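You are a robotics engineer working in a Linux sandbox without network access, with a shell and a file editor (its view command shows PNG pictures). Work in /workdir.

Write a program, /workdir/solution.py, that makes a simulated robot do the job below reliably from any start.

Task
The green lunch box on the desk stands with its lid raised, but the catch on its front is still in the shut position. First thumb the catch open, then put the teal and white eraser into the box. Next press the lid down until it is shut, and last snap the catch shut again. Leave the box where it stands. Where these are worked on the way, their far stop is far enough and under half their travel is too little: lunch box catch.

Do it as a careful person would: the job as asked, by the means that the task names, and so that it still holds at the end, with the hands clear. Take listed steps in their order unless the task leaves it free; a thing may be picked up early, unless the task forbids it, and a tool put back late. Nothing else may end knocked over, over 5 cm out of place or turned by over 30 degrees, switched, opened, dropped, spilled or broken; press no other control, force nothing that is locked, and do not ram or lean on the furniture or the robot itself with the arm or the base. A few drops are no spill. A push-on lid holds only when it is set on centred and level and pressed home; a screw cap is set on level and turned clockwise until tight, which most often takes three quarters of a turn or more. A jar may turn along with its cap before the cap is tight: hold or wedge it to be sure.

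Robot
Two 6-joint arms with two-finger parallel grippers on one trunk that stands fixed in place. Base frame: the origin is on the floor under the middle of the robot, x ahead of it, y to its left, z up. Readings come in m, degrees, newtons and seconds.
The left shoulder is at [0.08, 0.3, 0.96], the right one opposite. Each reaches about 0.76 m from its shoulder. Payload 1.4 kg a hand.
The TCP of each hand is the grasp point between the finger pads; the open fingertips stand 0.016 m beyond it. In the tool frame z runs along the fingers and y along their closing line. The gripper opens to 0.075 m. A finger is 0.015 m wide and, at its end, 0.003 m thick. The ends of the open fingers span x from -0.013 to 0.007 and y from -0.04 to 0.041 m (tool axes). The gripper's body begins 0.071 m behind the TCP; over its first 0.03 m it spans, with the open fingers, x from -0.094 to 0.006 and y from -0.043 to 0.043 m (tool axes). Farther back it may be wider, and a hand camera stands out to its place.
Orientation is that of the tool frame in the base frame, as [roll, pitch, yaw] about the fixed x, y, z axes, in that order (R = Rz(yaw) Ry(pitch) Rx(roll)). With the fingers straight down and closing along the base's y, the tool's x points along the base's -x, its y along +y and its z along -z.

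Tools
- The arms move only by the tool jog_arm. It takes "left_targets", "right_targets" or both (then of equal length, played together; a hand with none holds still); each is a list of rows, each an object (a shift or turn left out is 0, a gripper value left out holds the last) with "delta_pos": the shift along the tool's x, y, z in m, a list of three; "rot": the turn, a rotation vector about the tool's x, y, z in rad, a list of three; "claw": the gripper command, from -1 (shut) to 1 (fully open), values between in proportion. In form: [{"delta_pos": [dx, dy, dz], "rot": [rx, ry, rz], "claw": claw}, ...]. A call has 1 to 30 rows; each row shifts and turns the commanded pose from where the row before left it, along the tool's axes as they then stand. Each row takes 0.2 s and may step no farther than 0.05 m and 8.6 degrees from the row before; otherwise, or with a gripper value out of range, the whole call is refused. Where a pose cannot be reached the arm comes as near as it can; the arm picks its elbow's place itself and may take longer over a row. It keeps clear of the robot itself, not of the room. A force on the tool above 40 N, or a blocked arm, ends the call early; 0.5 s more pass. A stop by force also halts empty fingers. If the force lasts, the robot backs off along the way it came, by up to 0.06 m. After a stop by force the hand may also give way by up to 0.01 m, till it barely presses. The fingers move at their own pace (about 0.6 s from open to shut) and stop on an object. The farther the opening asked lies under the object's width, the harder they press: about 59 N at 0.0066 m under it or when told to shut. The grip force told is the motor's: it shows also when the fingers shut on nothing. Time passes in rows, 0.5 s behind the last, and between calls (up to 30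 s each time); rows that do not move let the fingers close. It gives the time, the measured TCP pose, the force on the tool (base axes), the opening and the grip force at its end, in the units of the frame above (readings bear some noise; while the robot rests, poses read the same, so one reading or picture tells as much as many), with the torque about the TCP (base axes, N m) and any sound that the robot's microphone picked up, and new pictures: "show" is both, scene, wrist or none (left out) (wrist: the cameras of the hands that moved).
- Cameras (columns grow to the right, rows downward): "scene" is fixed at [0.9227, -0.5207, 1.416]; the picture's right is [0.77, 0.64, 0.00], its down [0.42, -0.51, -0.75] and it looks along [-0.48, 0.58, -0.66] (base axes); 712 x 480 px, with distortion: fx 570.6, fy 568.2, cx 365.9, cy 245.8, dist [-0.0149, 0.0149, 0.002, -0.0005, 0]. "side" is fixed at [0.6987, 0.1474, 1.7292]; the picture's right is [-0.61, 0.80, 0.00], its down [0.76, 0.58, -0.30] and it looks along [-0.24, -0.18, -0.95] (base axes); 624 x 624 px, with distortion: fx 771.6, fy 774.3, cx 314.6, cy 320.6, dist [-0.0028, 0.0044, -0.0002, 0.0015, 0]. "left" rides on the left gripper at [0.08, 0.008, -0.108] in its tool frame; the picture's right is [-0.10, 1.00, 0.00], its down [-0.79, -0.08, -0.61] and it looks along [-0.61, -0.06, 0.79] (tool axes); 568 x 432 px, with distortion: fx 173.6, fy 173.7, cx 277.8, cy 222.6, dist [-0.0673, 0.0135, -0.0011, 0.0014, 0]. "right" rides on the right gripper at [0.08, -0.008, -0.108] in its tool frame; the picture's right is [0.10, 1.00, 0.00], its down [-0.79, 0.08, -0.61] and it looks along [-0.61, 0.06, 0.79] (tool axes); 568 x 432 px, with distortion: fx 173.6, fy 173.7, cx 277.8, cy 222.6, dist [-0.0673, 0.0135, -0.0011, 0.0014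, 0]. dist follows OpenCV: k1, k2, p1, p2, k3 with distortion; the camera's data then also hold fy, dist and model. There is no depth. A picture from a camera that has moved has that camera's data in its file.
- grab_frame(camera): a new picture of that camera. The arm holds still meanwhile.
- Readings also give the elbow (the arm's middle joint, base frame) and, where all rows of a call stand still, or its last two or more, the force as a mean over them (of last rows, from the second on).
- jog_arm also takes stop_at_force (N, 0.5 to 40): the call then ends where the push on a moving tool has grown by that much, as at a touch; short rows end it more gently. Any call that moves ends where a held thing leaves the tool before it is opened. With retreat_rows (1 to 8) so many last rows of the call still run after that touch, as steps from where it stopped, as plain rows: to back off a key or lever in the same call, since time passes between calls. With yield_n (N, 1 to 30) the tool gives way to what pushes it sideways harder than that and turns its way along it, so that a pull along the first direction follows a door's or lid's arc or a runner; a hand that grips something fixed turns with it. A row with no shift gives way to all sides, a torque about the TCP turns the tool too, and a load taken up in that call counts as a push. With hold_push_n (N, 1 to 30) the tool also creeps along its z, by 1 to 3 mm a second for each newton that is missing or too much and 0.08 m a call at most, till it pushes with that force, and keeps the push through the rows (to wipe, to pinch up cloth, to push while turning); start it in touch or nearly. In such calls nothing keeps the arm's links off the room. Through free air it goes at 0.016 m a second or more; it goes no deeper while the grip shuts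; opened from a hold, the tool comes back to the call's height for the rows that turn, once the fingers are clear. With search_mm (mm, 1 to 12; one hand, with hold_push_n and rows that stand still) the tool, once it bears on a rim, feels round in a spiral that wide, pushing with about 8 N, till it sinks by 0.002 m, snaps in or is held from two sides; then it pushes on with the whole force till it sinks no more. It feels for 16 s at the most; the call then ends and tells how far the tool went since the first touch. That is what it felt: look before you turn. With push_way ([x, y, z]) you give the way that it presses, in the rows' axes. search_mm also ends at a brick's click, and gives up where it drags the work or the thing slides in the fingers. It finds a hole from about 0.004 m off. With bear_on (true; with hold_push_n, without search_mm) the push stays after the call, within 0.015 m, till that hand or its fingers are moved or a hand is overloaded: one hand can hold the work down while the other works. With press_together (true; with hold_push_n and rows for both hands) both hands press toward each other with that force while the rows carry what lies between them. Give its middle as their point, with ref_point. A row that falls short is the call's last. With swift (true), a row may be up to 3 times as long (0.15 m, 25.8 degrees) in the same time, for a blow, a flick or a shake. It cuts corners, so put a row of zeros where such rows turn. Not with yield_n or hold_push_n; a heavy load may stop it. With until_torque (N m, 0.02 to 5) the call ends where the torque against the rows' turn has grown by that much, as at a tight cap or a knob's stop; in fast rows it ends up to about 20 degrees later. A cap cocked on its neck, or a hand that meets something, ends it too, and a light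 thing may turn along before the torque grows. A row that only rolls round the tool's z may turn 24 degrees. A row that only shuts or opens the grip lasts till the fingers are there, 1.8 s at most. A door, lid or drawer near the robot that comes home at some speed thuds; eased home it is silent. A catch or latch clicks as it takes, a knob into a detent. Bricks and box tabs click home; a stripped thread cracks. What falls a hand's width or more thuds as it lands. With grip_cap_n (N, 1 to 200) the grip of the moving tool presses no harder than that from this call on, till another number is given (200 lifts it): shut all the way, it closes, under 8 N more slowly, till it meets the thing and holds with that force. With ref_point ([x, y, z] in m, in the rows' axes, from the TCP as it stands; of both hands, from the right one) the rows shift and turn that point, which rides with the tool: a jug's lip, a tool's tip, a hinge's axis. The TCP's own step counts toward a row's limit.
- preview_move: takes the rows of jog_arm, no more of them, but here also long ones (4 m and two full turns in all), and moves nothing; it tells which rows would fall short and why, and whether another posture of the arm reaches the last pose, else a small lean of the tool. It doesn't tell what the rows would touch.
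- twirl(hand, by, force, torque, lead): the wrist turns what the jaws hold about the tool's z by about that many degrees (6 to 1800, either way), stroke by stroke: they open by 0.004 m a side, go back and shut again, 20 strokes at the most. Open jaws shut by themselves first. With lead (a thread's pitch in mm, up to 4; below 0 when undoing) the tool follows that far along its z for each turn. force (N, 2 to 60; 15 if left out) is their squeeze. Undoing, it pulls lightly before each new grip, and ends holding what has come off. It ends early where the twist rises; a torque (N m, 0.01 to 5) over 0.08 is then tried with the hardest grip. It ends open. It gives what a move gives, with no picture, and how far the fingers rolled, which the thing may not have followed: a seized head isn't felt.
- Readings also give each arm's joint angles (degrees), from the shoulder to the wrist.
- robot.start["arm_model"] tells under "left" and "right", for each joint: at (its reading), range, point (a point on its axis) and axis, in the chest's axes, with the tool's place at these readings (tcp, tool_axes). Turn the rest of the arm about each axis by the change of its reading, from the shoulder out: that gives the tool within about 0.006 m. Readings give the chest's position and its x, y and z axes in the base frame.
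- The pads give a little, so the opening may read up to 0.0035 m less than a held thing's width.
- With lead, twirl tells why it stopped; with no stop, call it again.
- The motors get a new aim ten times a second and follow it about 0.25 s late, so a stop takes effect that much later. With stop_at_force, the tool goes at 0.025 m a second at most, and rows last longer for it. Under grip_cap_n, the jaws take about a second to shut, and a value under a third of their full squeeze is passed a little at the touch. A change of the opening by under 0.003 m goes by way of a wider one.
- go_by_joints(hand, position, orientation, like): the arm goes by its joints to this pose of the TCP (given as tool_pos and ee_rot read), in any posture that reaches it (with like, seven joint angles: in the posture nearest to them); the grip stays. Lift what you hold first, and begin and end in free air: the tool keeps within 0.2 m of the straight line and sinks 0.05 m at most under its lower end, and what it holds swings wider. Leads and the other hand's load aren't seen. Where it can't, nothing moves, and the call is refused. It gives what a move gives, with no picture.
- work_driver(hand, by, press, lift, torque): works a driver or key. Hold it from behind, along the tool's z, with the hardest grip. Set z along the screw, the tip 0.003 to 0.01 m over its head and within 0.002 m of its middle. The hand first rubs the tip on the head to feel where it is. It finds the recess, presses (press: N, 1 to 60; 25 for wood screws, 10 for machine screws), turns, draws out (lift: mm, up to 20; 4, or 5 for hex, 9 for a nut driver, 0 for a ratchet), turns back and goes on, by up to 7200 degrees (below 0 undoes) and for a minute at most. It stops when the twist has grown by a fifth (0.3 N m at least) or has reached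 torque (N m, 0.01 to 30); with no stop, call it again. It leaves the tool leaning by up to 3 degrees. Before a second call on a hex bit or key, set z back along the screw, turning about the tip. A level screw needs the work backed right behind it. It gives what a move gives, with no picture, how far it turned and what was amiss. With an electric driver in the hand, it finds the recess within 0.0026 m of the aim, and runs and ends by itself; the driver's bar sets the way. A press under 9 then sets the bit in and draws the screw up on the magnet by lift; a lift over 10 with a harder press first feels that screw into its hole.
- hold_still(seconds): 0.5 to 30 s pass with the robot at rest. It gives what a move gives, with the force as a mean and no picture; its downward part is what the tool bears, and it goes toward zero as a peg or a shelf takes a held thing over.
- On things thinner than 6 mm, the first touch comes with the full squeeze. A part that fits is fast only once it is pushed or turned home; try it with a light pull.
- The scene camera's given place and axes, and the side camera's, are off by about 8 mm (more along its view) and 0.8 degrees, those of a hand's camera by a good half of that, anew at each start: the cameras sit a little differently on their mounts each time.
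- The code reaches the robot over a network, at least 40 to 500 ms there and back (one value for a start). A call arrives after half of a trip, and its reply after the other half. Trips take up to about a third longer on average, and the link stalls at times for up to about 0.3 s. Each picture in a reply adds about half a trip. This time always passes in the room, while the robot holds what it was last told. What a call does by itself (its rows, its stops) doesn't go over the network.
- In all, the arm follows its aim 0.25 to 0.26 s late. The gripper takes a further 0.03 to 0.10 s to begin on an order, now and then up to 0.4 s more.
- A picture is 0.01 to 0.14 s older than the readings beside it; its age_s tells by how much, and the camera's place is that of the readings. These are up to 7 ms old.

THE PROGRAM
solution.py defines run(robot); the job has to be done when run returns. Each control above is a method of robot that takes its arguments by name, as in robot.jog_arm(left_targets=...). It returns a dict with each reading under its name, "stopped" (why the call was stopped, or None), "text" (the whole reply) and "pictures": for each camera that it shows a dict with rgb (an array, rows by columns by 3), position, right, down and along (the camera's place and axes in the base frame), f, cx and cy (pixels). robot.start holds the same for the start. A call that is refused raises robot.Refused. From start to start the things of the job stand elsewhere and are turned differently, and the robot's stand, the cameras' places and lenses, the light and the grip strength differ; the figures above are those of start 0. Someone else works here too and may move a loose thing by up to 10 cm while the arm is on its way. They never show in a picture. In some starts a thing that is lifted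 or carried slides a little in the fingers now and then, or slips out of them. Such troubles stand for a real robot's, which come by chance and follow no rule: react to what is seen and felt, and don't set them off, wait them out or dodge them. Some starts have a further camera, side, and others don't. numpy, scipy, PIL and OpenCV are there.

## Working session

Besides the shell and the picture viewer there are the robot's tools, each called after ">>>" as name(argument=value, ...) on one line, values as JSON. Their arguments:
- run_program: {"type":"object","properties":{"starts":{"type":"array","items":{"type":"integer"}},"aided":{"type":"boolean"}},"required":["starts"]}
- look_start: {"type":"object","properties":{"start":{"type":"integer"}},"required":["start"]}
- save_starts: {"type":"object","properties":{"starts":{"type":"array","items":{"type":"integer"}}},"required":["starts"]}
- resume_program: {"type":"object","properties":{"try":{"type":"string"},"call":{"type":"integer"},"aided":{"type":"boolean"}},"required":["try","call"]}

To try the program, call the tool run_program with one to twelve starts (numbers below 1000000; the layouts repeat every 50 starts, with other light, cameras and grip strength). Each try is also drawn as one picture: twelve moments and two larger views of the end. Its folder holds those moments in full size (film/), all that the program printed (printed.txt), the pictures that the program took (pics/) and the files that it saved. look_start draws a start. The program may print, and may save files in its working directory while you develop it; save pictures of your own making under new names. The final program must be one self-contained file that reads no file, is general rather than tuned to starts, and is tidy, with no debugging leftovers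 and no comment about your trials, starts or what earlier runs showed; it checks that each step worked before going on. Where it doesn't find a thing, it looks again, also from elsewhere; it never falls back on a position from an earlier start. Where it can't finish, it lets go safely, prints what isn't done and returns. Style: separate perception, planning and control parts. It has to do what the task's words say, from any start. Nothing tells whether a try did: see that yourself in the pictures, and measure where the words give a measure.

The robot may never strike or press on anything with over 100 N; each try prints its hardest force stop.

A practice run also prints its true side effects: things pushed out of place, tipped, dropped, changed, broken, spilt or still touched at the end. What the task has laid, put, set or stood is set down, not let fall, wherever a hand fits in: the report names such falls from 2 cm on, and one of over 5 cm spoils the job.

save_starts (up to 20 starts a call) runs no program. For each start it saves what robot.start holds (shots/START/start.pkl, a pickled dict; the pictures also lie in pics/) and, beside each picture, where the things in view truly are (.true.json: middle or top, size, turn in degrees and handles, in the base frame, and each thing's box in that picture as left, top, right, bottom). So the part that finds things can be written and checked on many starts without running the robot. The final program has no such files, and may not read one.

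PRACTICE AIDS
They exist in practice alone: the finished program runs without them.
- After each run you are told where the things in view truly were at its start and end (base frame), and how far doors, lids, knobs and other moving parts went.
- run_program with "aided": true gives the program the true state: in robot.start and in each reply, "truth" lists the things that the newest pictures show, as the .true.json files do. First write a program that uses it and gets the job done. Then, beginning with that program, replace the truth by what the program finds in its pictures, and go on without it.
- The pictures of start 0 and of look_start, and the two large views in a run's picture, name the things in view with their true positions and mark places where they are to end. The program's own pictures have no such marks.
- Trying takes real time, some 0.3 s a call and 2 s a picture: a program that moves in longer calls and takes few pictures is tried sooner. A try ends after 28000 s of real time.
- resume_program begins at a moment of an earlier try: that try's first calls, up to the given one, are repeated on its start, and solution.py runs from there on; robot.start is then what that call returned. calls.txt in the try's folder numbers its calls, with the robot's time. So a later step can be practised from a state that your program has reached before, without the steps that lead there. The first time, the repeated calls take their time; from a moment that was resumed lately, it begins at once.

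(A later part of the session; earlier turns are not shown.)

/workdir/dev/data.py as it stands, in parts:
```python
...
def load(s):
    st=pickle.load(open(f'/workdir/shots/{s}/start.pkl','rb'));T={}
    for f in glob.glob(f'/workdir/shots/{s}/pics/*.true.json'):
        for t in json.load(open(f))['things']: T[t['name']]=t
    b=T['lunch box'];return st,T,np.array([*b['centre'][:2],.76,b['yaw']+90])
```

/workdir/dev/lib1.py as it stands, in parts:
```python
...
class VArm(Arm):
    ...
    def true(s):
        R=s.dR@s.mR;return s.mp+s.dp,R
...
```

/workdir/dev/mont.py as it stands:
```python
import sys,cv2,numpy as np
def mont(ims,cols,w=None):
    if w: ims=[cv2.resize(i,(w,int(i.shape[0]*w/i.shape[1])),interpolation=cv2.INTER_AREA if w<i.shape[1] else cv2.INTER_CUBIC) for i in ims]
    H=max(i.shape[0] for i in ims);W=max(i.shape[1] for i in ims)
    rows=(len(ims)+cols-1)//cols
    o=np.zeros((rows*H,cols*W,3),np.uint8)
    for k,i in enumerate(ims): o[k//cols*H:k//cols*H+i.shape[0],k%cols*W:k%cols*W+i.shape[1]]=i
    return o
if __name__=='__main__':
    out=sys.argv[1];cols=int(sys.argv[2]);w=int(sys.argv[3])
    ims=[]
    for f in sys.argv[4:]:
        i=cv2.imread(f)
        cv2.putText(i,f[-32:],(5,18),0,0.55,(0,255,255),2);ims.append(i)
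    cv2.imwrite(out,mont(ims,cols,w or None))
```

>>> run_program(starts=[8], aided=true)

```text
start 8: the program ran to its end; ended at 41 s after 24 calls; force stops 0; side effects: lunch box is still touched; picture: runs/008_start8/film.png
truly, at the start (base frame, m): lunch box catch middle [0.437, -0.15, 0.807], turned to 0.0 degrees (shut 0.0, open 80.0); eraser middle [0.541, 0.159, 0.766], turned 41.0 degrees; lunch box middle [0.515, -0.15, 0.781], turned -90.0 degrees; lunch box lid middle [0.589, -0.15, 0.881], turned to 75.0 degrees (shut 0.0, open 105.0); rear wheel middle [0.658, 0.36, 0.766], turned to 0.0 degrees (shut 0.0, open 360.0); toy car middle [0.665, 0.34, 0.773], turned -70.0 degrees; front wheel middle [0.672, 0.32, 0.766], turned to 0.0 degrees (shut 0.0, open 360.0); tumbler middle [0.73, -0.32, 0.806], turned -90.0 degrees; coin middle [0.7, 0.2, 0.761], turned -90.0 degrees; letter block middle [0.775, 0.3, 0.777], turned -102.0 degrees; notebook middle [0.74, -0.1, 0.766], turned -86.0 degrees; coin middle [0.78, 0.2, 0.761], turned -90.0 degrees; baseball cap middle [0.756, 0.487, 0.811], turned -65.0 degrees; sponge middle [0.72, -0.56, 0.778]; pencil middle [0.725, 0.04, 0.764], turned -8.0 degrees; coin middle [0.79, 0.145, 0.761], turned -90.0 degrees
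truly, at the end (base frame, m): lunch box catch middle [0.427, -0.148, 0.793], turned to 61.5 degrees (shut 0.0, open 80.0); eraser middle [0.541, 0.159, 0.766], turned 41.0 degrees; lunch box middle [0.516, -0.149, 0.781], turned -91.0 degrees; lunch box lid middle [0.628, -0.151, 0.87], turned to 105.0 degrees (shut 0.0, open 105.0); notebook middle [0.74, -0.1, 0.766], turned -86.0 degrees; pencil middle [0.725, 0.04, 0.764], turned -8.0 degrees; tumbler middle [0.73, -0.32, 0.806], turned -90.0 degrees; coin middle [0.7, 0.2, 0.761], turned -90.0 degrees; coin middle [0.79, 0.145, 0.761], turned -90.0 degrees; coin middle [0.78, 0.2, 0.761], turned -90.0 degrees; pen pot middle [0.87, -0.3, 0.809], turned -90.0 degrees; money tin middle [0.875, 0.13, 0.805], turned -90.0 degrees; front wheel middle [0.672, 0.32, 0.766], turned to 0.0 degrees (shut 0.0, open 360.0)
truly, parts that move: lunch box catch turns from 0 (shut) to 80 (open) degrees: 0 at the start, 0 to 61.5 on the way, 61.5 at the end; lunch box lid turns from 0 (shut) to 105 (open) degrees: 75 at the start, 75 to 105 on the way, 105 at the end; rear wheel turns from 0 (shut) to 360 (open) degrees: 0 at the start, 0 to 0 on the way, 0 at the end; front wheel turns from 0 (shut) to 360 (open) degrees: 0 at the start, 0 to 0 on the way, 0 at the end
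 med 0.24 | box ([0.515, -0.15, 0.781], -90.0, 0) lid 75.1 catch 0.0
 l 26.0 lag [ 42.2 -34.2  64.7] F [-8.4  5.2 12.1] op 0.0 
     force [  1.3  -1.3 -11.8]
  LOOK  tip [-0.2 58.3  5.2] dp [ -3.2 -10.    6.6] dR [-1.6 -4.   2.2] n 133 med 0.27 | box ([0.515, -0.15, 0.781], -90.0, 0) lid 75.2 catch 0.0
 l 30.1 lag [ 86.2 -73.2 109.1] F [ 1.7 -0.7  0.9] op 0.0 {'stopped': 'stopped in row 14 (left hand): the arm was blocked (hand on something outside); the commanded pose is now the measured one', 'stops so far': 1, 'stopped in row 14 (left hand)': 'the arm was blocked (hand on something outside); the commanded pose is now the measured one'}
     force [  0.6  -0.7 -19.4]
  LOOK  tip [ 2.2 56.2  7. ] dp [-3.1 -8.9  4.8] dR [-1.4 -3.5  2.4] n 137 med 0.26 | box ([0.516, -0.151, 0.781], -90.0, 0) lid 77.1 catch 0.0
 r 31.5 lag [-0.2 -0.7  5.9] F [-2.6 -2.   2.7] op 0.0001 {'stops so far': 1}
  LOOK  tip [-51.6  -1.2  76.2] dp [ 0.2 -7.3 -2.8] dR [ 0.2  1.9 -0.2] n 112 med 0.16 | box ([0.516, -0.151, 0.781], -90.0, 0) lid 105.0 catch 0.0
 r 33.5 lag [ 2.6  0.7 12. ] F [-0.2 -0.6  5.3] op 0.0001 {'stops so far': 1}
  LOOK  tip [-53.4   0.4  56.5] dp [-0.3 -7.5 -2.5] dR [0.1 2.  0.1] n 119 med 0.17 | box ([0.516, -0.15, 0.781], -90.0, 0) lid 105.0 catch 0.0
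 r 35.2 lag [6.4 0.4 7.3] F [3.4 0.  1.8] op 0.0001 {'stops so far': 1}
     force [ 0.6  0.  -2.6]
  LOOK  tip [-62.4  -2.1  51.7] dp [ 0.6 -6.5 -2.7] dR [-0.   1.9 -0.8] n 116 med 0.22 | box ([0.517, -0.149, 0.781], -91.0, 0) lid 105.0 catch 0.3
 r 36.6 lag [14.2  1.1 11.3] F [ 0.5 -1.   1.1] op 0.0001 {'stops so far': 1}
     force [-0.5  0.1 -2.8]
  LOOK  tip [-62.6  -1.9  51.7] dp [ 1.  -6.9 -2.7] dR [-0.2  1.8 -1. ] n 116 med 0.21 | box ([0.517, -0.149, 0.781], -91.0, 0) lid 105.0 catch 0.7
 r 38.0 lag [22.8  2.4 15.2] F [7.4 2.  2. ] op 0.0001 {'stops so far': 1}
     force [-1.8  0.1 -2.9]
  LOOK  tip [-62.7  -1.9  51.6] dp [ 0.4 -7.3 -2.7] dR [-0.2  1.8 -1. ] n 115 med 0.21 | box ([0.516, -0.149, 0.781], -91.0, 0) lid 105.0 catch 0.9
 r 39.5 lag [9.9 0.8 8.9] F [ 0.4 -1.6  3.5] op 0.0001 {'stops so far': 1}
     force [-0.6 -0.2 -2.2]
  LOOK  tip [-86.8  -4.   42.3] dp [-0.4 -6.1 -1.8] dR [-0.3  1.9 -1.2] n 111 med 0.29 | box ([0.516, -0.149, 0.781], -91.0, 0) lid 105.0 catch 61.4
 r 40.5 lag [9.9 0.8 9. ] F [ 0.1 -1.6  1.1] op 0.0001 {'stops so far': 1}
  LOOK  tip [-86.9  -4.   42.4] dp [-0.5 -6.1 -1.9] dR [-0.3  1.9 -1.2] n 111 med 0.29 | box ([0.516, -0.149, 0.781], -91.0, 0) lid 105.0 catch 61.4
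```

```bash
cd /workdir; d=$(ls -d runs/* | tail -1); sed -n 12,30p $d/printed.txt | cut -c1-200
```

```text
  LOOK  tip [-0.5 55.8 33.9] dp [-5.2 -7.7  5.3] dR [-0.9 -3.   2.1] n 145 med 0.17 | box ([0.515, -0.15, 0.781], -90.0, 0) lid 75.0 catch 0.0
 l 20.5 lag [ 1.2 -3.9 10. ] F [ 0.3 -0.3  2.6] op 0.0 
  LOOK  tip [ 2.  55.3 13.5] dp [-4.7 -8.4  4.6] dR [-1.1 -3.5  2.2] n 137 med 0.26 | box ([0.515, -0.15, 0.781], -90.0, 0) lid 75.0 catch 0.0
 l 22.9 lag [ 14.6 -11.3  29.3] F [-1.1 -0.3  4.7] op 0.0 
     force [ 1.1 -1.2 -5.6]
  LOOK  tip [-0.1 58.3  5.3] dp [-4.1 -8.8  5. ] dR [-1.2 -3.7  2.2] n 133 med 0.24 | box ([0.515, -0.15, 0.781], -90.0, 0) lid 75.1 catch 0.0
 l 26.0 lag [ 42.2 -34.2  64.7] F [-8.4  5.2 12.1] op 0.0 
     force [  1.3  -1.3 -11.8]
  LOOK  tip [-0.2 58.3  5.2] dp [ -3.2 -10.    6.6] dR [-1.6 -4.   2.2] n 133 med 0.27 | box ([0.515, -0.15, 0.781], -90.0, 0) lid 75.2 catch 0.0
 l 30.1 lag [ 86.2 -73.2 109.1] F [ 1.7 -0.7  0.9] op 0.0 {'stopped': 'stopped in row 14 (left hand): the arm was blocked (hand on something outside); the commanded pose is now the measured one', 'sto
     force [  0.6  -0.7 -19.4]
  LOOK  tip [ 2.2 56.2  7. ] dp [-3.1 -8.9  4.8] dR [-1.4 -3.5  2.4] n 137 med 0.26 | box ([0.516, -0.151, 0.781], -90.0, 0) lid 77.1 catch 0.0
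 r 31.5 lag [-0.2 -0.7  5.9] F [-2.6 -2.   2.7] op 0.0001 {'stops so far': 1}
  LOOK  tip [-51.6  -1.2  76.2] dp [ 0.2 -7.3 -2.8] dR [ 0.2  1.9 -0.2] n 112 med 0.16 | box ([0.516, -0.151, 0.781], -90.0, 0) lid 105.0 catch 0.0
 r 33.5 lag [ 2.6  0.7 12. ] F [-0.2 -0.6  5.3] op 0.0001 {'stops so far': 1}
  LOOK  tip [-53.4   0.4  56.5] dp [-0.3 -7.5 -2.5] dR [0.1 2.  0.1] n 119 med 0.17 | box ([0.516, -0.15, 0.781], -90.0, 0) lid 105.0 catch 0.0
 r 35.2 lag [6.4 0.4 7.3] F [3.4 0.  1.8] op 0.0001 {'stops so far': 1}
     force [ 0.6  0.  -2.6]
  LOOK  tip [-62.4  -2.1  51.7] dp [ 0.6 -6.5 -2.7] dR [-0.   1.9 -0.8] n 116 med 0.22 | box ([0.517, -0.149, 0.781], -91.0, 0) lid 105.0 catch 0.3
```

```bash
cd /workdir; cat > dev/crop2.py <<'E'
import json,cv2,sys,numpy as np
sys.path.insert(0,'dev')
from mont import mont
ims=[]
for s in range(0,32):
  for c in ('scene',):
    T={t['name']:t for t in json.load(open(f'shots/{s}/pics/000_{c}.true.json'))['things']}
    b=T.get('eraser',{}).get('box')
    if not b: print('none',s);continue
    x=(b[0]+b[2])//2;y=(b[1]+b[3])//2
    i=cv2.copyMakeBorder(cv2.imread(f'shots/{s}/pics/000_{c}.png'),32,32,32,32,0)
    ims.append(i[y:y+64,x:x+64])
cv2.imwrite('dev/m1.png',mont(ims,8,180))
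E
python3 dev/crop2.py
```

```text
(no output)
```

View /workdir/dev/m1.png

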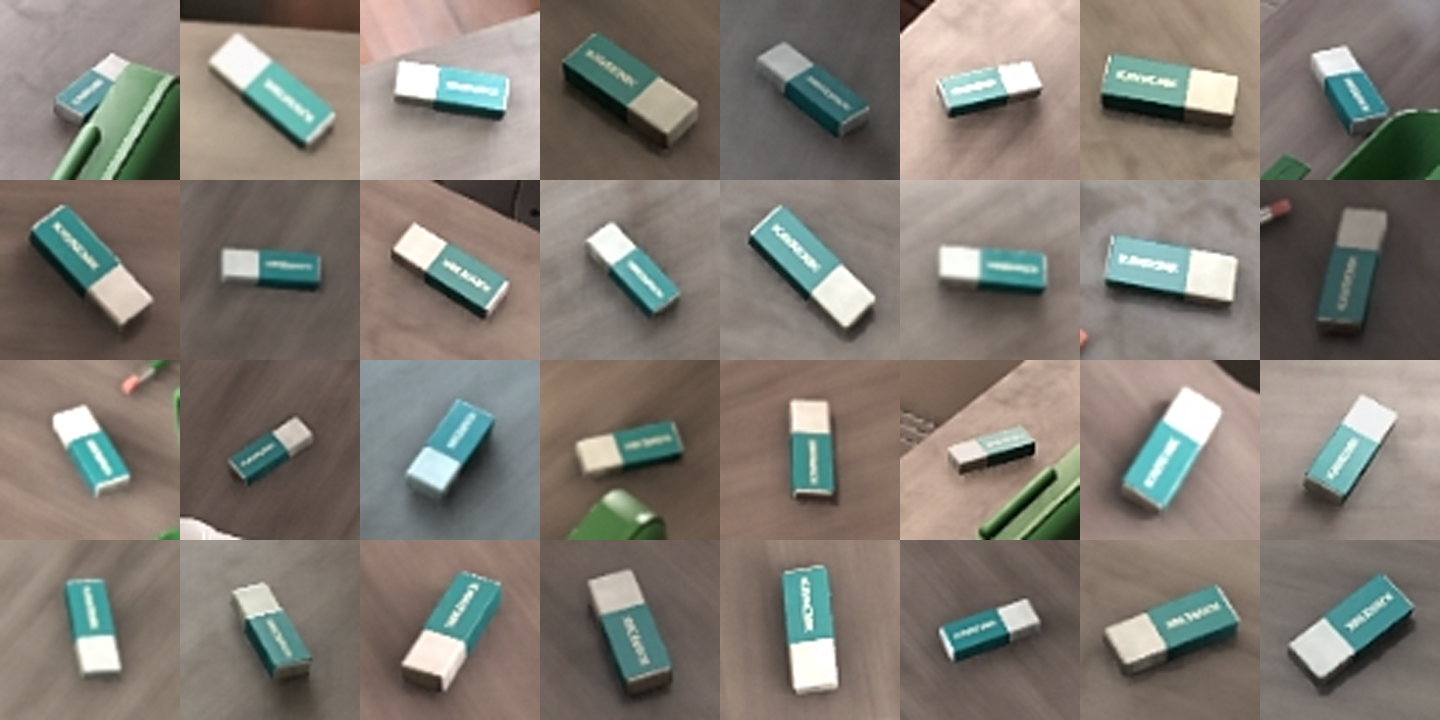

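```bash
cd /workdir; ls; ls dev runs; cat dev/kin.py; cat dev/vis0.py
```

```text
dev
pics
runs
shots
solution.py
start0
dev:
crop.py
crop2.py
data.py
e1.py
e2.py
e3.py
e4.py
e5.py
e6.py
g.pkl
kin.py
lib0.py
lib1.py
m1.png
mk.sh
mont.py
summ.py
t1.py
t2.py
t3.py
t4.py
t5.py
t6.py
t7.py
t8.py
vis0.py

runs:
003_start8
004_start0
004_start1
004_start10
004_start16
004_start24
004_start28
004_start3
004_start5
005_start8
006_start8
007_start8
008_start8
import numpy as np
from scipy.spatial.transform import Rotation as Rot
def rotv(v): return Rot.from_rotvec(v).as_matrix()
def logr(R): return Rot.from_matrix(R).as_rotvec()
def rpy(e): return Rot.from_euler('xyz',e,degrees=True).as_matrix()
def Rz(a): return rotv([0,0,np.radians(a)])
def Ry(a): return rotv([0,np.radians(a),0])
DOWN=np.diag([-1.,1,-1])
def aim(az,tilt,roll=0): return Rz(az)@Ry(-tilt)@DOWN@Rz(roll)
class Chain:
    USED=[0,1,3,4,5,6]
    def __init__(s,start,side):
        m=start['arm_model'][side];o=np.array(start['chest position']);A=np.array(start['chest axes']).T
        u=s.USED
        s.at=np.array(m['at'])[u];s.axis=np.array(m['axis'])[u]@A.T;s.axis/=np.linalg.norm(s.axis,axis=1)[:,None]
        s.point=np.array(m['point'])[u]@A.T+o;s.lim=np.array(m['range'])[u]
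        s.tcp=A@m['tcp']+o;s.R=Rot.from_matrix(A@np.array(m['tool_axes']).T).as_matrix()
    def fk(s,q):
        R=np.eye(3);t=np.zeros(3);ax=[];pt=[]
        for a,p,d in zip(s.axis,s.point,np.radians(q-s.at)):
            ax.append(R@a);pt.append(R@p+t)
            Q=rotv(a*d);t=t+R@(p-Q@p);R=R@Q
        return R@s.tcp+t,R@s.R,np.array(ax),np.array(pt)
    def ik(s,p,R,q=None):
        q=s.at.copy() if q is None else np.array(q,float)
        for i in range(60):
            pp,RR,ax,pt=s.fk(q)
            e=np.r_[p-pp,0.2*logr(R@RR.T)]
            if np.linalg.norm(e)<2e-4: break
            J=np.r_[np.cross(ax,pp-pt).T,0.2*ax.T]
            d=np.degrees(J.T@np.linalg.solve(J@J.T+1e-4*np.eye(6),e))
            d*=min(1,20/np.abs(d).max())
            q=np.clip(q+d,s.lim[:,0],s.lim[:,1])
        return q,np.linalg.norm(e)
import numpy as np, cv2, copy
from scipy.ndimage import map_coordinates, gaussian_filter1d
from kin import *
class Cam:
    def __init__(s,p):
        s.rgb=p['rgb'];s.pos=np.array(p['position'],float)
        s.R=Rot.from_matrix(np.array([p['right'],p['down'],p['along']],float).T).as_matrix()
        s.f=np.array([p['f'],p.get('fy',p['f'])]);s.c=np.array([p['cx'],p['cy']]);s.d=np.array(p.get('dist',[0]*5),float)
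    def proj(s,P):
        q=(P-s.pos)@s.R;z=np.maximum(q[:,2],1e-3);x=q[:,0]/z;y=q[:,1]/z;r=x*x+y*y
        k1,k2,p1,p2,k3=s.d;g=1+r*(k1+r*(k2+r*k3))
        return np.c_[x*g+2*p1*x*y+p2*(r+2*x*x),y*g+p1*(r+2*y*y)+2*p2*x*y]*s.f+s.c
    def ray(s,px):
        K=np.array([[s.f[0],0,s.c[0]],[0,s.f[1],s.c[1]],[0,0,1]])
        n=cv2.undistortPointsIter(np.array(px,float).reshape(-1,1,2),K,s.d,None,None,(3,50,1e-6)).reshape(-1,2)
        return np.c_[n,np.ones(len(n))]@s.R.T
    def moved(s,d,about):
        o=copy.copy(s);Q=rotv(d[3:]);o.R=Q@s.R;o.pos=about+Q@(s.pos-about)+d[:3];return o
def ring(a,b,r,z):
    t=np.radians(np.linspace(0,90,7));o=[]
    for k,(sx,sy) in enumerate([(1,1),(-1,1),(-1,-1),(1,-1)]):
        o.append(np.c_[sx*(a-r)+r*np.cos(t+k*np.pi/2),sy*(b-r)+r*np.sin(t+k*np.pi/2),np.full(7,z)])
    return np.vstack(o)
def cuboid(lo,hi): return np.array([[x,y,z] for x in (lo[0],hi[0]) for y in (lo[1],hi[1]) for z in (lo[2],hi[2])])
G0=dict(a=.069,b=.105,r=.02,h=.043,i1=.003,i0=.008,r0=.02,la=.069,lb=.105,lr=.02,l0=.044,l1=.064,li1=.002,l2=.071,li2=.009,lu=0.,ru=-.074,rz=.055,rw=.033,cu=-.084,cz=.058,cw=.015,ci=-.070)
HINGE=np.array([.071,0,.044]);PIVOT=np.array([-.072,0,.030])
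def solids(g,lid,catch):
    body=np.vstack([ring(g['a'],g['b'],g['r'],g['h']),ring(g['a']-g['i1'],g['b']-g['i1'],g['r0'],.006),ring(g['a']-g['i0'],g['b']-g['i0'],g['r0']-.004,0)])
    L=np.vstack([ring(g['la'],g['lb'],g['lr'],g['l0']),ring(g['la']-g['li1'],g['lb']-g['li1'],g['lr']-g['li1'],g['l1']),ring(g['la']-g['li2'],g['lb']-g['li2'],g['lr']-.006,g['l2'])])+[g['lu'],0,0]
    ridge=cuboid([g['ru'],-g['rw'],g['rz']-.005],[-.066,g['rw'],g['rz']])
    fl=lambda P:(P-HINGE)@Ry(lid).T+HINGE
    fc=lambda P:(P-PIVOT)@Ry(-catch).T+PIVOT
    w=g['cw']
    return [body,fl(L),fl(ridge),fc(cuboid([-.078,-w,.028],[-.076,w,g['cz']])),fc(cuboid([g['cu'],-w,g['cz']-.002],[g['ci'],w,g['cz']]))]
def place(S,x): return [P@Rz(x[3]).T+x[:3] for P in S]
def outline(cam,S,spacing=4):
    """rows: solid, vertex a, vertex b, fraction"""
    hulls=[];rows=[]
    for k,P in enumerate(S):
        ray=P-cam.pos;u=ray/np.linalg.norm(ray,axis=1)[:,None];m=u.mean(0);m/=np.linalg.norm(m)
        e=np.cross(m,cam.R[:,0]);e/=np.linalg.norm(e);E=np.array([np.cross(e,m),e,m]).T
        q=u@E;q=q[:,:2]/np.maximum(q[:,2:],.02)
        idx=cv2.convexHull(q.astype(np.float32),returnPoints=False,clockwise=False).ravel();nx=np.roll(idx,-1)
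        N=np.cross(u[idx],u[nx]);ang=np.linalg.norm(N,axis=1);N/=ang[:,None]+1e-12;hulls.append(N)
        cum=np.r_[0,np.cumsum(ang*cam.f[0])];at=np.arange(spacing/2,cum[-1],spacing);j=np.searchsorted(cum,at)-1
        rows.append((k,idx[j],nx[j],(at-cum[j])/(cum[j+1]-cum[j])))
    out=[]
    for k,a,b,t in rows:
        u=S[k][a]*(1-t[:,None])+S[k][b]*t[:,None]-cam.pos;u/=np.linalg.norm(u,axis=1)[:,None]
        ok=u@cam.R[:,2]>.35
        for j,N in enumerate(hulls):
            if j!=k: ok&=(u@N.T).min(1)<-1.0/cam.f[0]
        out.append((a[ok],b[ok],t[ok]))
    return out
def points(S,O,dt=0): return np.vstack([P[a]*(1-t[:,None]-dt)+P[b]*(t[:,None]+dt) for P,(a,b,t) in zip(S,O)])
def green(rgb):
    f=rgb.astype(np.float32);lin=f[...,1]-np.maximum(f[...,0],f[...,2])
    return lin,lin/(f[...,1]+15)
def edges(cam,feat,S,reach):
    O=outline(cam,S);p=cam.proj(points(S,O));t=cam.proj(points(S,O,.01))-p;t/=np.linalg.norm(t,axis=1)[:,None]+1e-12
    n=np.c_[t[:,1],-t[:,0]];s=np.arange(-reach-3,reach+3.01,.5);X=p[:,None]+s[None,:,None]*n[:,None]
    lin,rel=[map_coordinates(f,[X[...,1],X[...,0]],order=1,cval=np.nan) for f in feat]
    d=-gaussian_filter1d(np.nan_to_num(lin),1.5,axis=1,order=1)
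    ok=(rel[:,:-12]>.1)&(rel[:,12:]<.1)&(rel[:,:-12]-rel[:,12:]>.1)
    sc=np.where(ok,d[:,6:-6],0)*np.exp(-.5*(s[6:-6]/reach)**2)
    j=sc.argmax(1);i=np.arange(len(p));good=sc[i,j]>1;j+=6
    a,b,c=d[i,j-1],d[i,j],d[i,j+1];off=np.clip(.5*(a-c)/np.minimum(a-2*b+c,-1e-6),-1,1)
    return O,n,p+(s[j]+.5*off)[:,None]*n,good
def solve(cams,model,x,sigma,x0=None,reaches=(14,10,7,5,3,3,2)):
    """model(x)->(list of cams, solids)"""
    feats=[green(c.rgb) for c in cams];x=np.array(x,float);x0=x.copy() if x0 is None else x0;sigma=np.array(sigma,float)
    for reach in reaches:
        C,S=model(x);M=[edges(c,f,s,reach) for c,f,s in zip(C,feats,S)]
        def res(x):
            C,S=model(x);return np.concatenate([((c.proj(points(s,O))-e)*n).sum(1)[g] for c,s,(O,n,e,g) in zip(C,S,M)])
        r=res(x);J=np.array([(res(x+.01*sigma*v)-r)*100 for v in np.eye(len(x))]).T;z=np.zeros(len(x));noise=max(1.,reach/3)
        for i in range(5):
            w=1/(1+((r+J@z)/(.25*reach))**2)/noise**2
            z=-np.linalg.solve(J.T@(J*w[:,None])+np.eye(len(x)),J.T@(w*r)+(x-x0)/sigma)
        x=x+z*sigma;r=r+J@z
    return x,r,M
def draw(cam,S,scale=2):
    im=cv2.resize(cam.rgb[...,::-1],None,fx=scale,fy=scale,interpolation=cv2.INTER_CUBIC)
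    for p in cam.proj(points(S,outline(cam,S,2))):
        q=((p+.5)*scale-.5).round().astype(int)
        if 0<=q[0]<im.shape[1] and 0<=q[1]<im.shape[0]: im[q[1]:q[1]+2,q[0]:q[0]+2]=(0,0,255)
    return im
```

```bash
cd /workdir; cat dev/lib0.py; cat dev/lib1.py; cat dev/data.py; cat dev/mk.sh; cat dev/mont.py; cat dev/t6.py
```

```text
import pickle
np.set_printoptions(precision=4,suppress=True,linewidth=200)
LOG=[]
class Arm:
    def __init__(s,robot,side):
        s.robot=robot;s.side=side;s.read(robot.start);s.p=s.mp.copy();s.R=s.mR.copy();s.claw=1.
        s.base=np.array([0.06,0.3 if side=='left' else -0.3])
    def read(s,r):
        s.r=r;s.mp=np.array(r[s.side+'_tool_pos']);s.mR=rpy(r[s.side+'_ee_rot']);s.F=np.array(r[s.side+'_wrist_force'])
    def rows(s,p,R,claw=None,step=0.03,rstep=7):
        n=max(1,int(np.ceil(max(np.linalg.norm(p-s.p)/step,np.degrees(np.linalg.norm(logr(s.R.T@R)))/rstep))))
        w=logr(s.R.T@R)/n;d=(p-s.p)/n;rows=[]
        if claw is not None:s.claw=claw
        for i in range(n):
            rows.append(dict(delta_pos=(s.R.T@d).tolist(),rot=w.tolist(),claw=s.claw));s.R=s.R@rotv(w)
        s.p=np.array(p,float);return rows
    def go(s,p,R=None,claw=None,step=0.03,rstep=7,tag='',**k):
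        rows=s.rows(np.array(p,float),s.R.copy() if R is None else R,claw,step,rstep)
        while rows:
            kk=dict(k)
            if len(rows)>30: kk.pop('show',None)
            r=s.robot.jog_arm(**{s.side+'_targets':rows[:30]},**kk);rows=rows[30:]
        s.read(r)
        extra={k:v for k,v in r.items() if not k.startswith(('left','right','chest')) and k not in('text','time','truth','pictures') and v}
        if tag not in('cal','look') or extra: print(tag,s.side[0],r['time'],'lag',((s.mp-s.p)*1000).round(1),'F',s.F,'op',r[s.side+'_opening'],extra or '')
        r['cmd']=(s.p.copy(),s.R.copy());LOG.append((tag,s.side,r))
        return r
    def az(s,p): return np.degrees(np.arctan2(p[1]-s.base[1],p[0]-s.base[0]))
def truth(r): return {t['name']:t for t in r['truth']} if isinstance(r['truth'],list) else r['truth']
def save(): pickle.dump(LOG,open('log.pkl','wb'))
G={'a': 69.0, 'b': 105.0, 'r': 24.9, 'h': 43.0, 'i1': 6.1, 'i0': 9.1, 'r0': 23.8, 'la': 68.5, 'lb': 105.0, 'lr': 25.3, 'l0': 45.2, 'l1': 68.2, 'li1': 2.9, 'l2': 73.8, 'li2': 10.6, 'lu': -1.2, 'ru': -75.3, 'rz': 52.2, 'rw': 32.7, 'cu': -85.8, 'cz': 59.4, 'cw': 15.8, 'ci': -71.2}
G={k:v/1000 for k,v in G.items()}
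FV=np.array([-3.8,-.5,14.8,-44.6,1.7,-28,6,2.7,13.8,5.8,7.5,-12.1,7,24.4,-55.2]).reshape(-1,3)/1000
SEG=[(0,1,14),(2,3,6),(3,4,10)]
def toolcam(r,side):
    c=Cam(r['pictures'][side]);R=rpy(r[side+'_ee_rot']);c.pos=R.T@(c.pos-r[side+'_tool_pos']);c.R=R.T@c.R;return c
def samples(op,dt=0):
    V=FV;P=np.vstack([V[a]+(V[b]-V[a])*(np.linspace(.08,.92,n)[:,None]+dt) for a,b,n in SEG])+[0,op/2,0]
    return np.vstack([P,P*[1,-1,1]])
def profiles(cam,op,reach):
    p=cam.proj(samples(op));t=cam.proj(samples(op,.01))-p;t/=np.linalg.norm(t,axis=1)[:,None];n=np.c_[t[:,1],-t[:,0]]
    s=np.arange(-reach,reach+.01,.5);X=p[:,None]+s[None,:,None]*n[:,None]
    g=np.stack([gaussian_filter1d(map_coordinates(np.sqrt(cam.rgb[...,k].astype(float)+5),[X[...,1],X[...,0]],order=1),1.5,axis=1,order=1) for k in range(3)])
    return p,n,s,np.linalg.norm(g,axis=0)
def mount(cams,ops):
    d=np.zeros(6)
    for span,step in((.016,.001),(.003,.00025)):
        ax=np.arange(-span,span+1e-6,step);D=np.stack(np.meshgrid(ax,ax,ax),-1).reshape(-1,3);sc=0
        for cam,op in zip(cams,ops):
            cam=cam.moved(d,cam.pos);p,n,s,g=profiles(cam,op,40);g=g/(g+.15)
            J=np.array([((cam.proj(samples(op)-1e-3*v)-p)*n).sum(1)/1e-3 for v in np.eye(3)])
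            j=np.clip(np.round((D@J+40)*2).astype(int),0,len(s)-1);sc=sc+g[np.arange(len(p)),j].mean(1)
        d[:3]+=D[sc.argmax()]
    return d,sc.max()/len(cams)
TIP=np.array([0.002,0,0.016])
class VArm(Arm):
    def __init__(s,robot,side):
        super().__init__(robot,side);s.dp=np.zeros(3);s.dR=np.eye(3);s.lid=75;s.catch=0
    def calib(s):
        rs=[s.go(s.p,claw=c,show='wrist',tag='cal') for c in (0.8,0.1,-0.6)]
        cams=[toolcam(r,s.side) for r in rs];d,sc=mount(cams,[r[s.side+'_opening'] for r in rs]);s.cam=cams[0].moved(d,cams[0].pos);print('mount',d*1000,sc)
    def true(s):
        R=s.dR@s.mR;return s.mp+s.dp,R
    def look(s,r=None,tag=''):
        r=r or s.go(s.p,show='wrist',tag='look')
        T=truth(r);b=T.get('lunch box');
        if b: s.x=np.array([*b['centre'][:2],.76,b['yaw']+90])
        if 'lunch box lid' in T: s.lid=T['lunch box lid']['now']
        if 'lunch box catch' in T: s.catch=T['lunch box catch']['now']
        p,R=s.true();cam=copy.copy(s.cam);cam.rgb=r['pictures'][s.side]['rgb'];cam.pos=p+R@cam.pos;cam.R=R@cam.R
        S=place(solids(G,s.lid,s.catch),s.x)
        d,res,M=solve([cam],lambda d:([cam.moved(d,p)],[S]),np.zeros(6),[.01]*3+[.05]*3,reaches=(25,20,14,10,7,5,3,3,2))
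        s.dp=s.dp+d[:3];s.dR=rotv(d[3:])@s.dR
        print('  LOOK',tag,'tip',(s.tip()*1000).round(1),'dp',(s.dp*1000).round(1),'dR',np.degrees(logr(s.dR)).round(1),'n',len(res),'med',np.median(abs(res)).round(2),'| box',b and (b['centre'],b['yaw'],b['tilt']),'lid',s.lid,'catch',s.catch)
    def tip(s):
        p,R=s.true();return Rz(s.x[3]).T@(p+R@TIP-s.x[:3])
    def W(s,q): return s.x[:3]+Rz(s.x[3])@np.array(q,float)
    def to(s,q,R=None,inc=False,**k):
        """tip to box-frame point"""
        R=s.dR@s.R if R is None else R
        p=s.W(q)-R@TIP-s.dp
        if inc: p=p+s.p-s.mp
        return s.go(p,s.dR.T@R,**k)
    def init(s,r):
        b=truth(r)['lunch box'];s.x=np.array([*b['centre'][:2],.76,b['yaw']+90])
KQ=np.array([80,80,80,10,10,10.]);FR=np.array([.4,1.,.8,.08,.04,.04])
def _q(s): return np.array(s.r[s.side+'_joint angles'])[Chain.USED]
def _jac(s,q):
    p,R,ax,pt=s.chain.fk(q);return np.cross(ax,p+R@TIP-pt)
def _force(s):
    q=_q(s);qc,e=s.chain.ik(s.p,s.R,q);J=_jac(s,q)
    return np.linalg.lstsq(J/FR[:,None],KQ*np.radians(qc-q)/FR,rcond=None)[0]
def _push(s,q,R,F,**k):
    p=s.W(q)-R@TIP-s.dp;Rr=s.dR.T@R;qq,e=s.chain.ik(p,Rr,_q(s))
    qq=qq+np.degrees(_jac(s,qq)@(Rz(s.x[3])@np.array(F,float))/KQ);p,Rr,_,_=s.chain.fk(qq)
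    r=s.go(p,Rr,**k);print('     force',(Rz(s.x[3]).T@_force(s)).round(1));return r
VArm.push=_push;VArm.force=_force
_init=VArm.init
def _i(s,r): _init(s,r);s.chain=Chain(s.robot.start,s.side)
VArm.init=_i
import pickle,json,glob,numpy as np
def load(s):
    st=pickle.load(open(f'/workdir/shots/{s}/start.pkl','rb'));T={}
    for f in glob.glob(f'/workdir/shots/{s}/pics/*.true.json'):
        for t in json.load(open(f))['things']: T[t['name']]=t
    b=T['lunch box'];return st,T,np.array([*b['centre'][:2],.76,b['yaw']+90])
cd /workdir; cat dev/kin.py dev/vis0.py dev/lib0.py dev/lib1.py $1 | grep -v '^from kin' > solution.py
import sys,cv2,numpy as np
def mont(ims,cols,w=None):
    if w: ims=[cv2.resize(i,(w,int(i.shape[0]*w/i.shape[1])),interpolation=cv2.INTER_AREA if w<i.shape[1] else cv2.INTER_CUBIC) for i in ims]
    H=max(i.shape[0] for i in ims);W=max(i.shape[1] for i in ims)
    rows=(len(ims)+cols-1)//cols
    o=np.zeros((rows*H,cols*W,3),np.uint8)
    for k,i in enumerate(ims): o[k//cols*H:k//cols*H+i.shape[0],k%cols*W:k%cols*W+i.shape[1]]=i
    return o
if __name__=='__main__':
    out=sys.argv[1];cols=int(sys.argv[2]);w=int(sys.argv[3])
    ims=[]
    for f in sys.argv[4:]:
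        i=cv2.imread(f)
        cv2.putText(i,f[-32:],(5,18),0,0.55,(0,255,255),2);ims.append(i)
    cv2.imwrite(out,mont(ims,cols,w or None))
import sys,pickle,time,glob;sys.path.insert(0,'dev')
from vis0 import *
from mont import mont
np.set_printoptions(precision=1,suppress=True,linewidth=200)
def toolcam(r,side):
    c=Cam(r['pictures'][side]);R=rpy(r[side+'_ee_rot']);c.pos=R.T@(c.pos-r[side+'_tool_pos']);c.R=R.T@c.R;return c
V=np.array([[2.6,-.7,9.5],[-39.2,1.6,-32.3],[12.8,2,10.6],[14.9,5.9,-20.4],[16,21,-59.4]])/1000+[-.004,0,.003]
SEG=[(0,1,14),(2,3,6),(3,4,10)]
def samples(V,op,dt=0):
    P=np.vstack([V[a]+(V[b]-V[a])*(np.linspace(.08,.92,n)[:,None]+dt) for a,b,n in SEG])+[0,op/2,0]
    return np.vstack([P,P*[1,-1,1]])
def profiles(cam,V,op,reach):
    p=cam.proj(samples(V,op));t=cam.proj(samples(V,op,.01))-p;t/=np.linalg.norm(t,axis=1)[:,None];n=np.c_[t[:,1],-t[:,0]]
    s=np.arange(-reach,reach+.01,.5);X=p[:,None]+s[None,:,None]*n[:,None]
    g=np.stack([gaussian_filter1d(map_coordinates(np.sqrt(cam.rgb[...,k].astype(float)+5),[X[...,1],X[...,0]],order=1),1.5,axis=1,order=1) for k in range(3)])
    return p,n,s,np.linalg.norm(g,axis=0)
def search(cams,ops,V):
    ax=np.arange(-.012,.0121,.001);D=np.stack(np.meshgrid(ax,ax,ax),-1).reshape(-1,3);sc=0
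    for cam,op in zip(cams,ops):
        p,n,s,g=profiles(cam,V,op,30);g=g/(g+.15)
        J=np.array([((cam.proj(samples(V,op)-1e-3*v)-p)*n).sum(1)/1e-3 for v in np.eye(3)])
        j=np.clip(np.round((D@J+30)*2).astype(int),0,len(s)-1);sc=sc+g[np.arange(len(p)),j].mean(1)
    return np.r_[D[sc.argmax()],0,0,0],sc.max()/len(cams)
sets=[]
for f in sorted(glob.glob('runs/004_*/log.pkl')):
    L=pickle.load(open(f,'rb'))
    for side in('left','right'): sets.append(([toolcam(r,side) for _,_,r in L[1:4]],[r[side+'_opening'] for _,_,r in L[1:4]]))
sig=np.array([.004]*3+[.005]*3);V0=V.copy()
for it in range(8):
    if it in(0,3): R=[search(c,o,V) for c,o in sets];D=[r[0] for r in R];print(np.array([r[1] for r in R])*100)
    H=np.eye(V.size)/.004**2;b=(V-V0).ravel()/.004**2;st=[];med=[]
    for i,(cams,ops) in enumerate(sets):
        M=[]
        for cam,op in zip(cams,ops):
            p,n,s,g=profiles(cam.moved(D[i],cam.pos),V,op,5);j=np.clip((g*np.exp(-.5*(s/2.5)**2)).argmax(1),1,len(s)-2);k=np.arange(len(p))
            a,bb,c=g[k,j-1],g[k,j],g[k,j+1];off=np.clip(.5*(a-c)/np.minimum(a-2*bb+c,-1e-6),-1,1)
            M.append((n,p+(s[j]+.5*off)[:,None]*n,bb/(bb+.15)))
        f=lambda V,d:np.concatenate([((cam.moved(d,cam.pos).proj(samples(V,op))-e)*n).sum(1) for cam,op,(n,e,w) in zip(cams,ops,M)])
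        r=f(V,D[i]);A=np.array([(f(V+1e-4*v.reshape(-1,3),D[i])-r)/1e-4 for v in np.eye(V.size)]).T;B=np.array([(f(V,D[i]+1e-4*v)-r)/1e-4 for v in np.eye(6)]).T
        w=np.concatenate([m[2] for m in M])**2/(1+(r/.7)**2);Hb=B.T@(B*w[:,None])+np.diag(1/sig**2);C=A.T@(B*w[:,None]);gb=B.T@(w*r)+D[i]/sig**2
        H+=A.T@(A*w[:,None])-C@np.linalg.solve(Hb,C.T);b+=A.T@(w*r)-C@np.linalg.solve(Hb,gb);st.append((Hb,C,gb));med.append(np.median(abs(r)))
    dv=-np.linalg.solve(H,b);V=V+dv.reshape(-1,3)
    for i,(Hb,C,gb) in enumerate(st): D[i]=D[i]-np.linalg.solve(Hb,gb+C.T@dv)
    print(np.mean(med),V.ravel()*1000)
print(np.array(D).T*1000);print(np.array(med)*10);print(np.mean(D,0)*1000,np.std(D,0)*1000)
ims=[]
for i in (0,3,4,9,10,15):
    cam=sets[i][0][1];op=sets[i][1][1];im=cv2.resize(cam.rgb[...,::-1],None,fx=2.5,fy=2.5,interpolation=cv2.INTER_CUBIC)
    for p in cam.moved(D[i],cam.pos).proj(samples(V,op)): cv2.circle(im,tuple(((p+.5)*2.5-.5).round().astype(int).tolist()),1,(0,0,255),-1)
    ims.append(im[440:780,380:1020])
cv2.imwrite('dev/m1.png',mont(ims,2))
```

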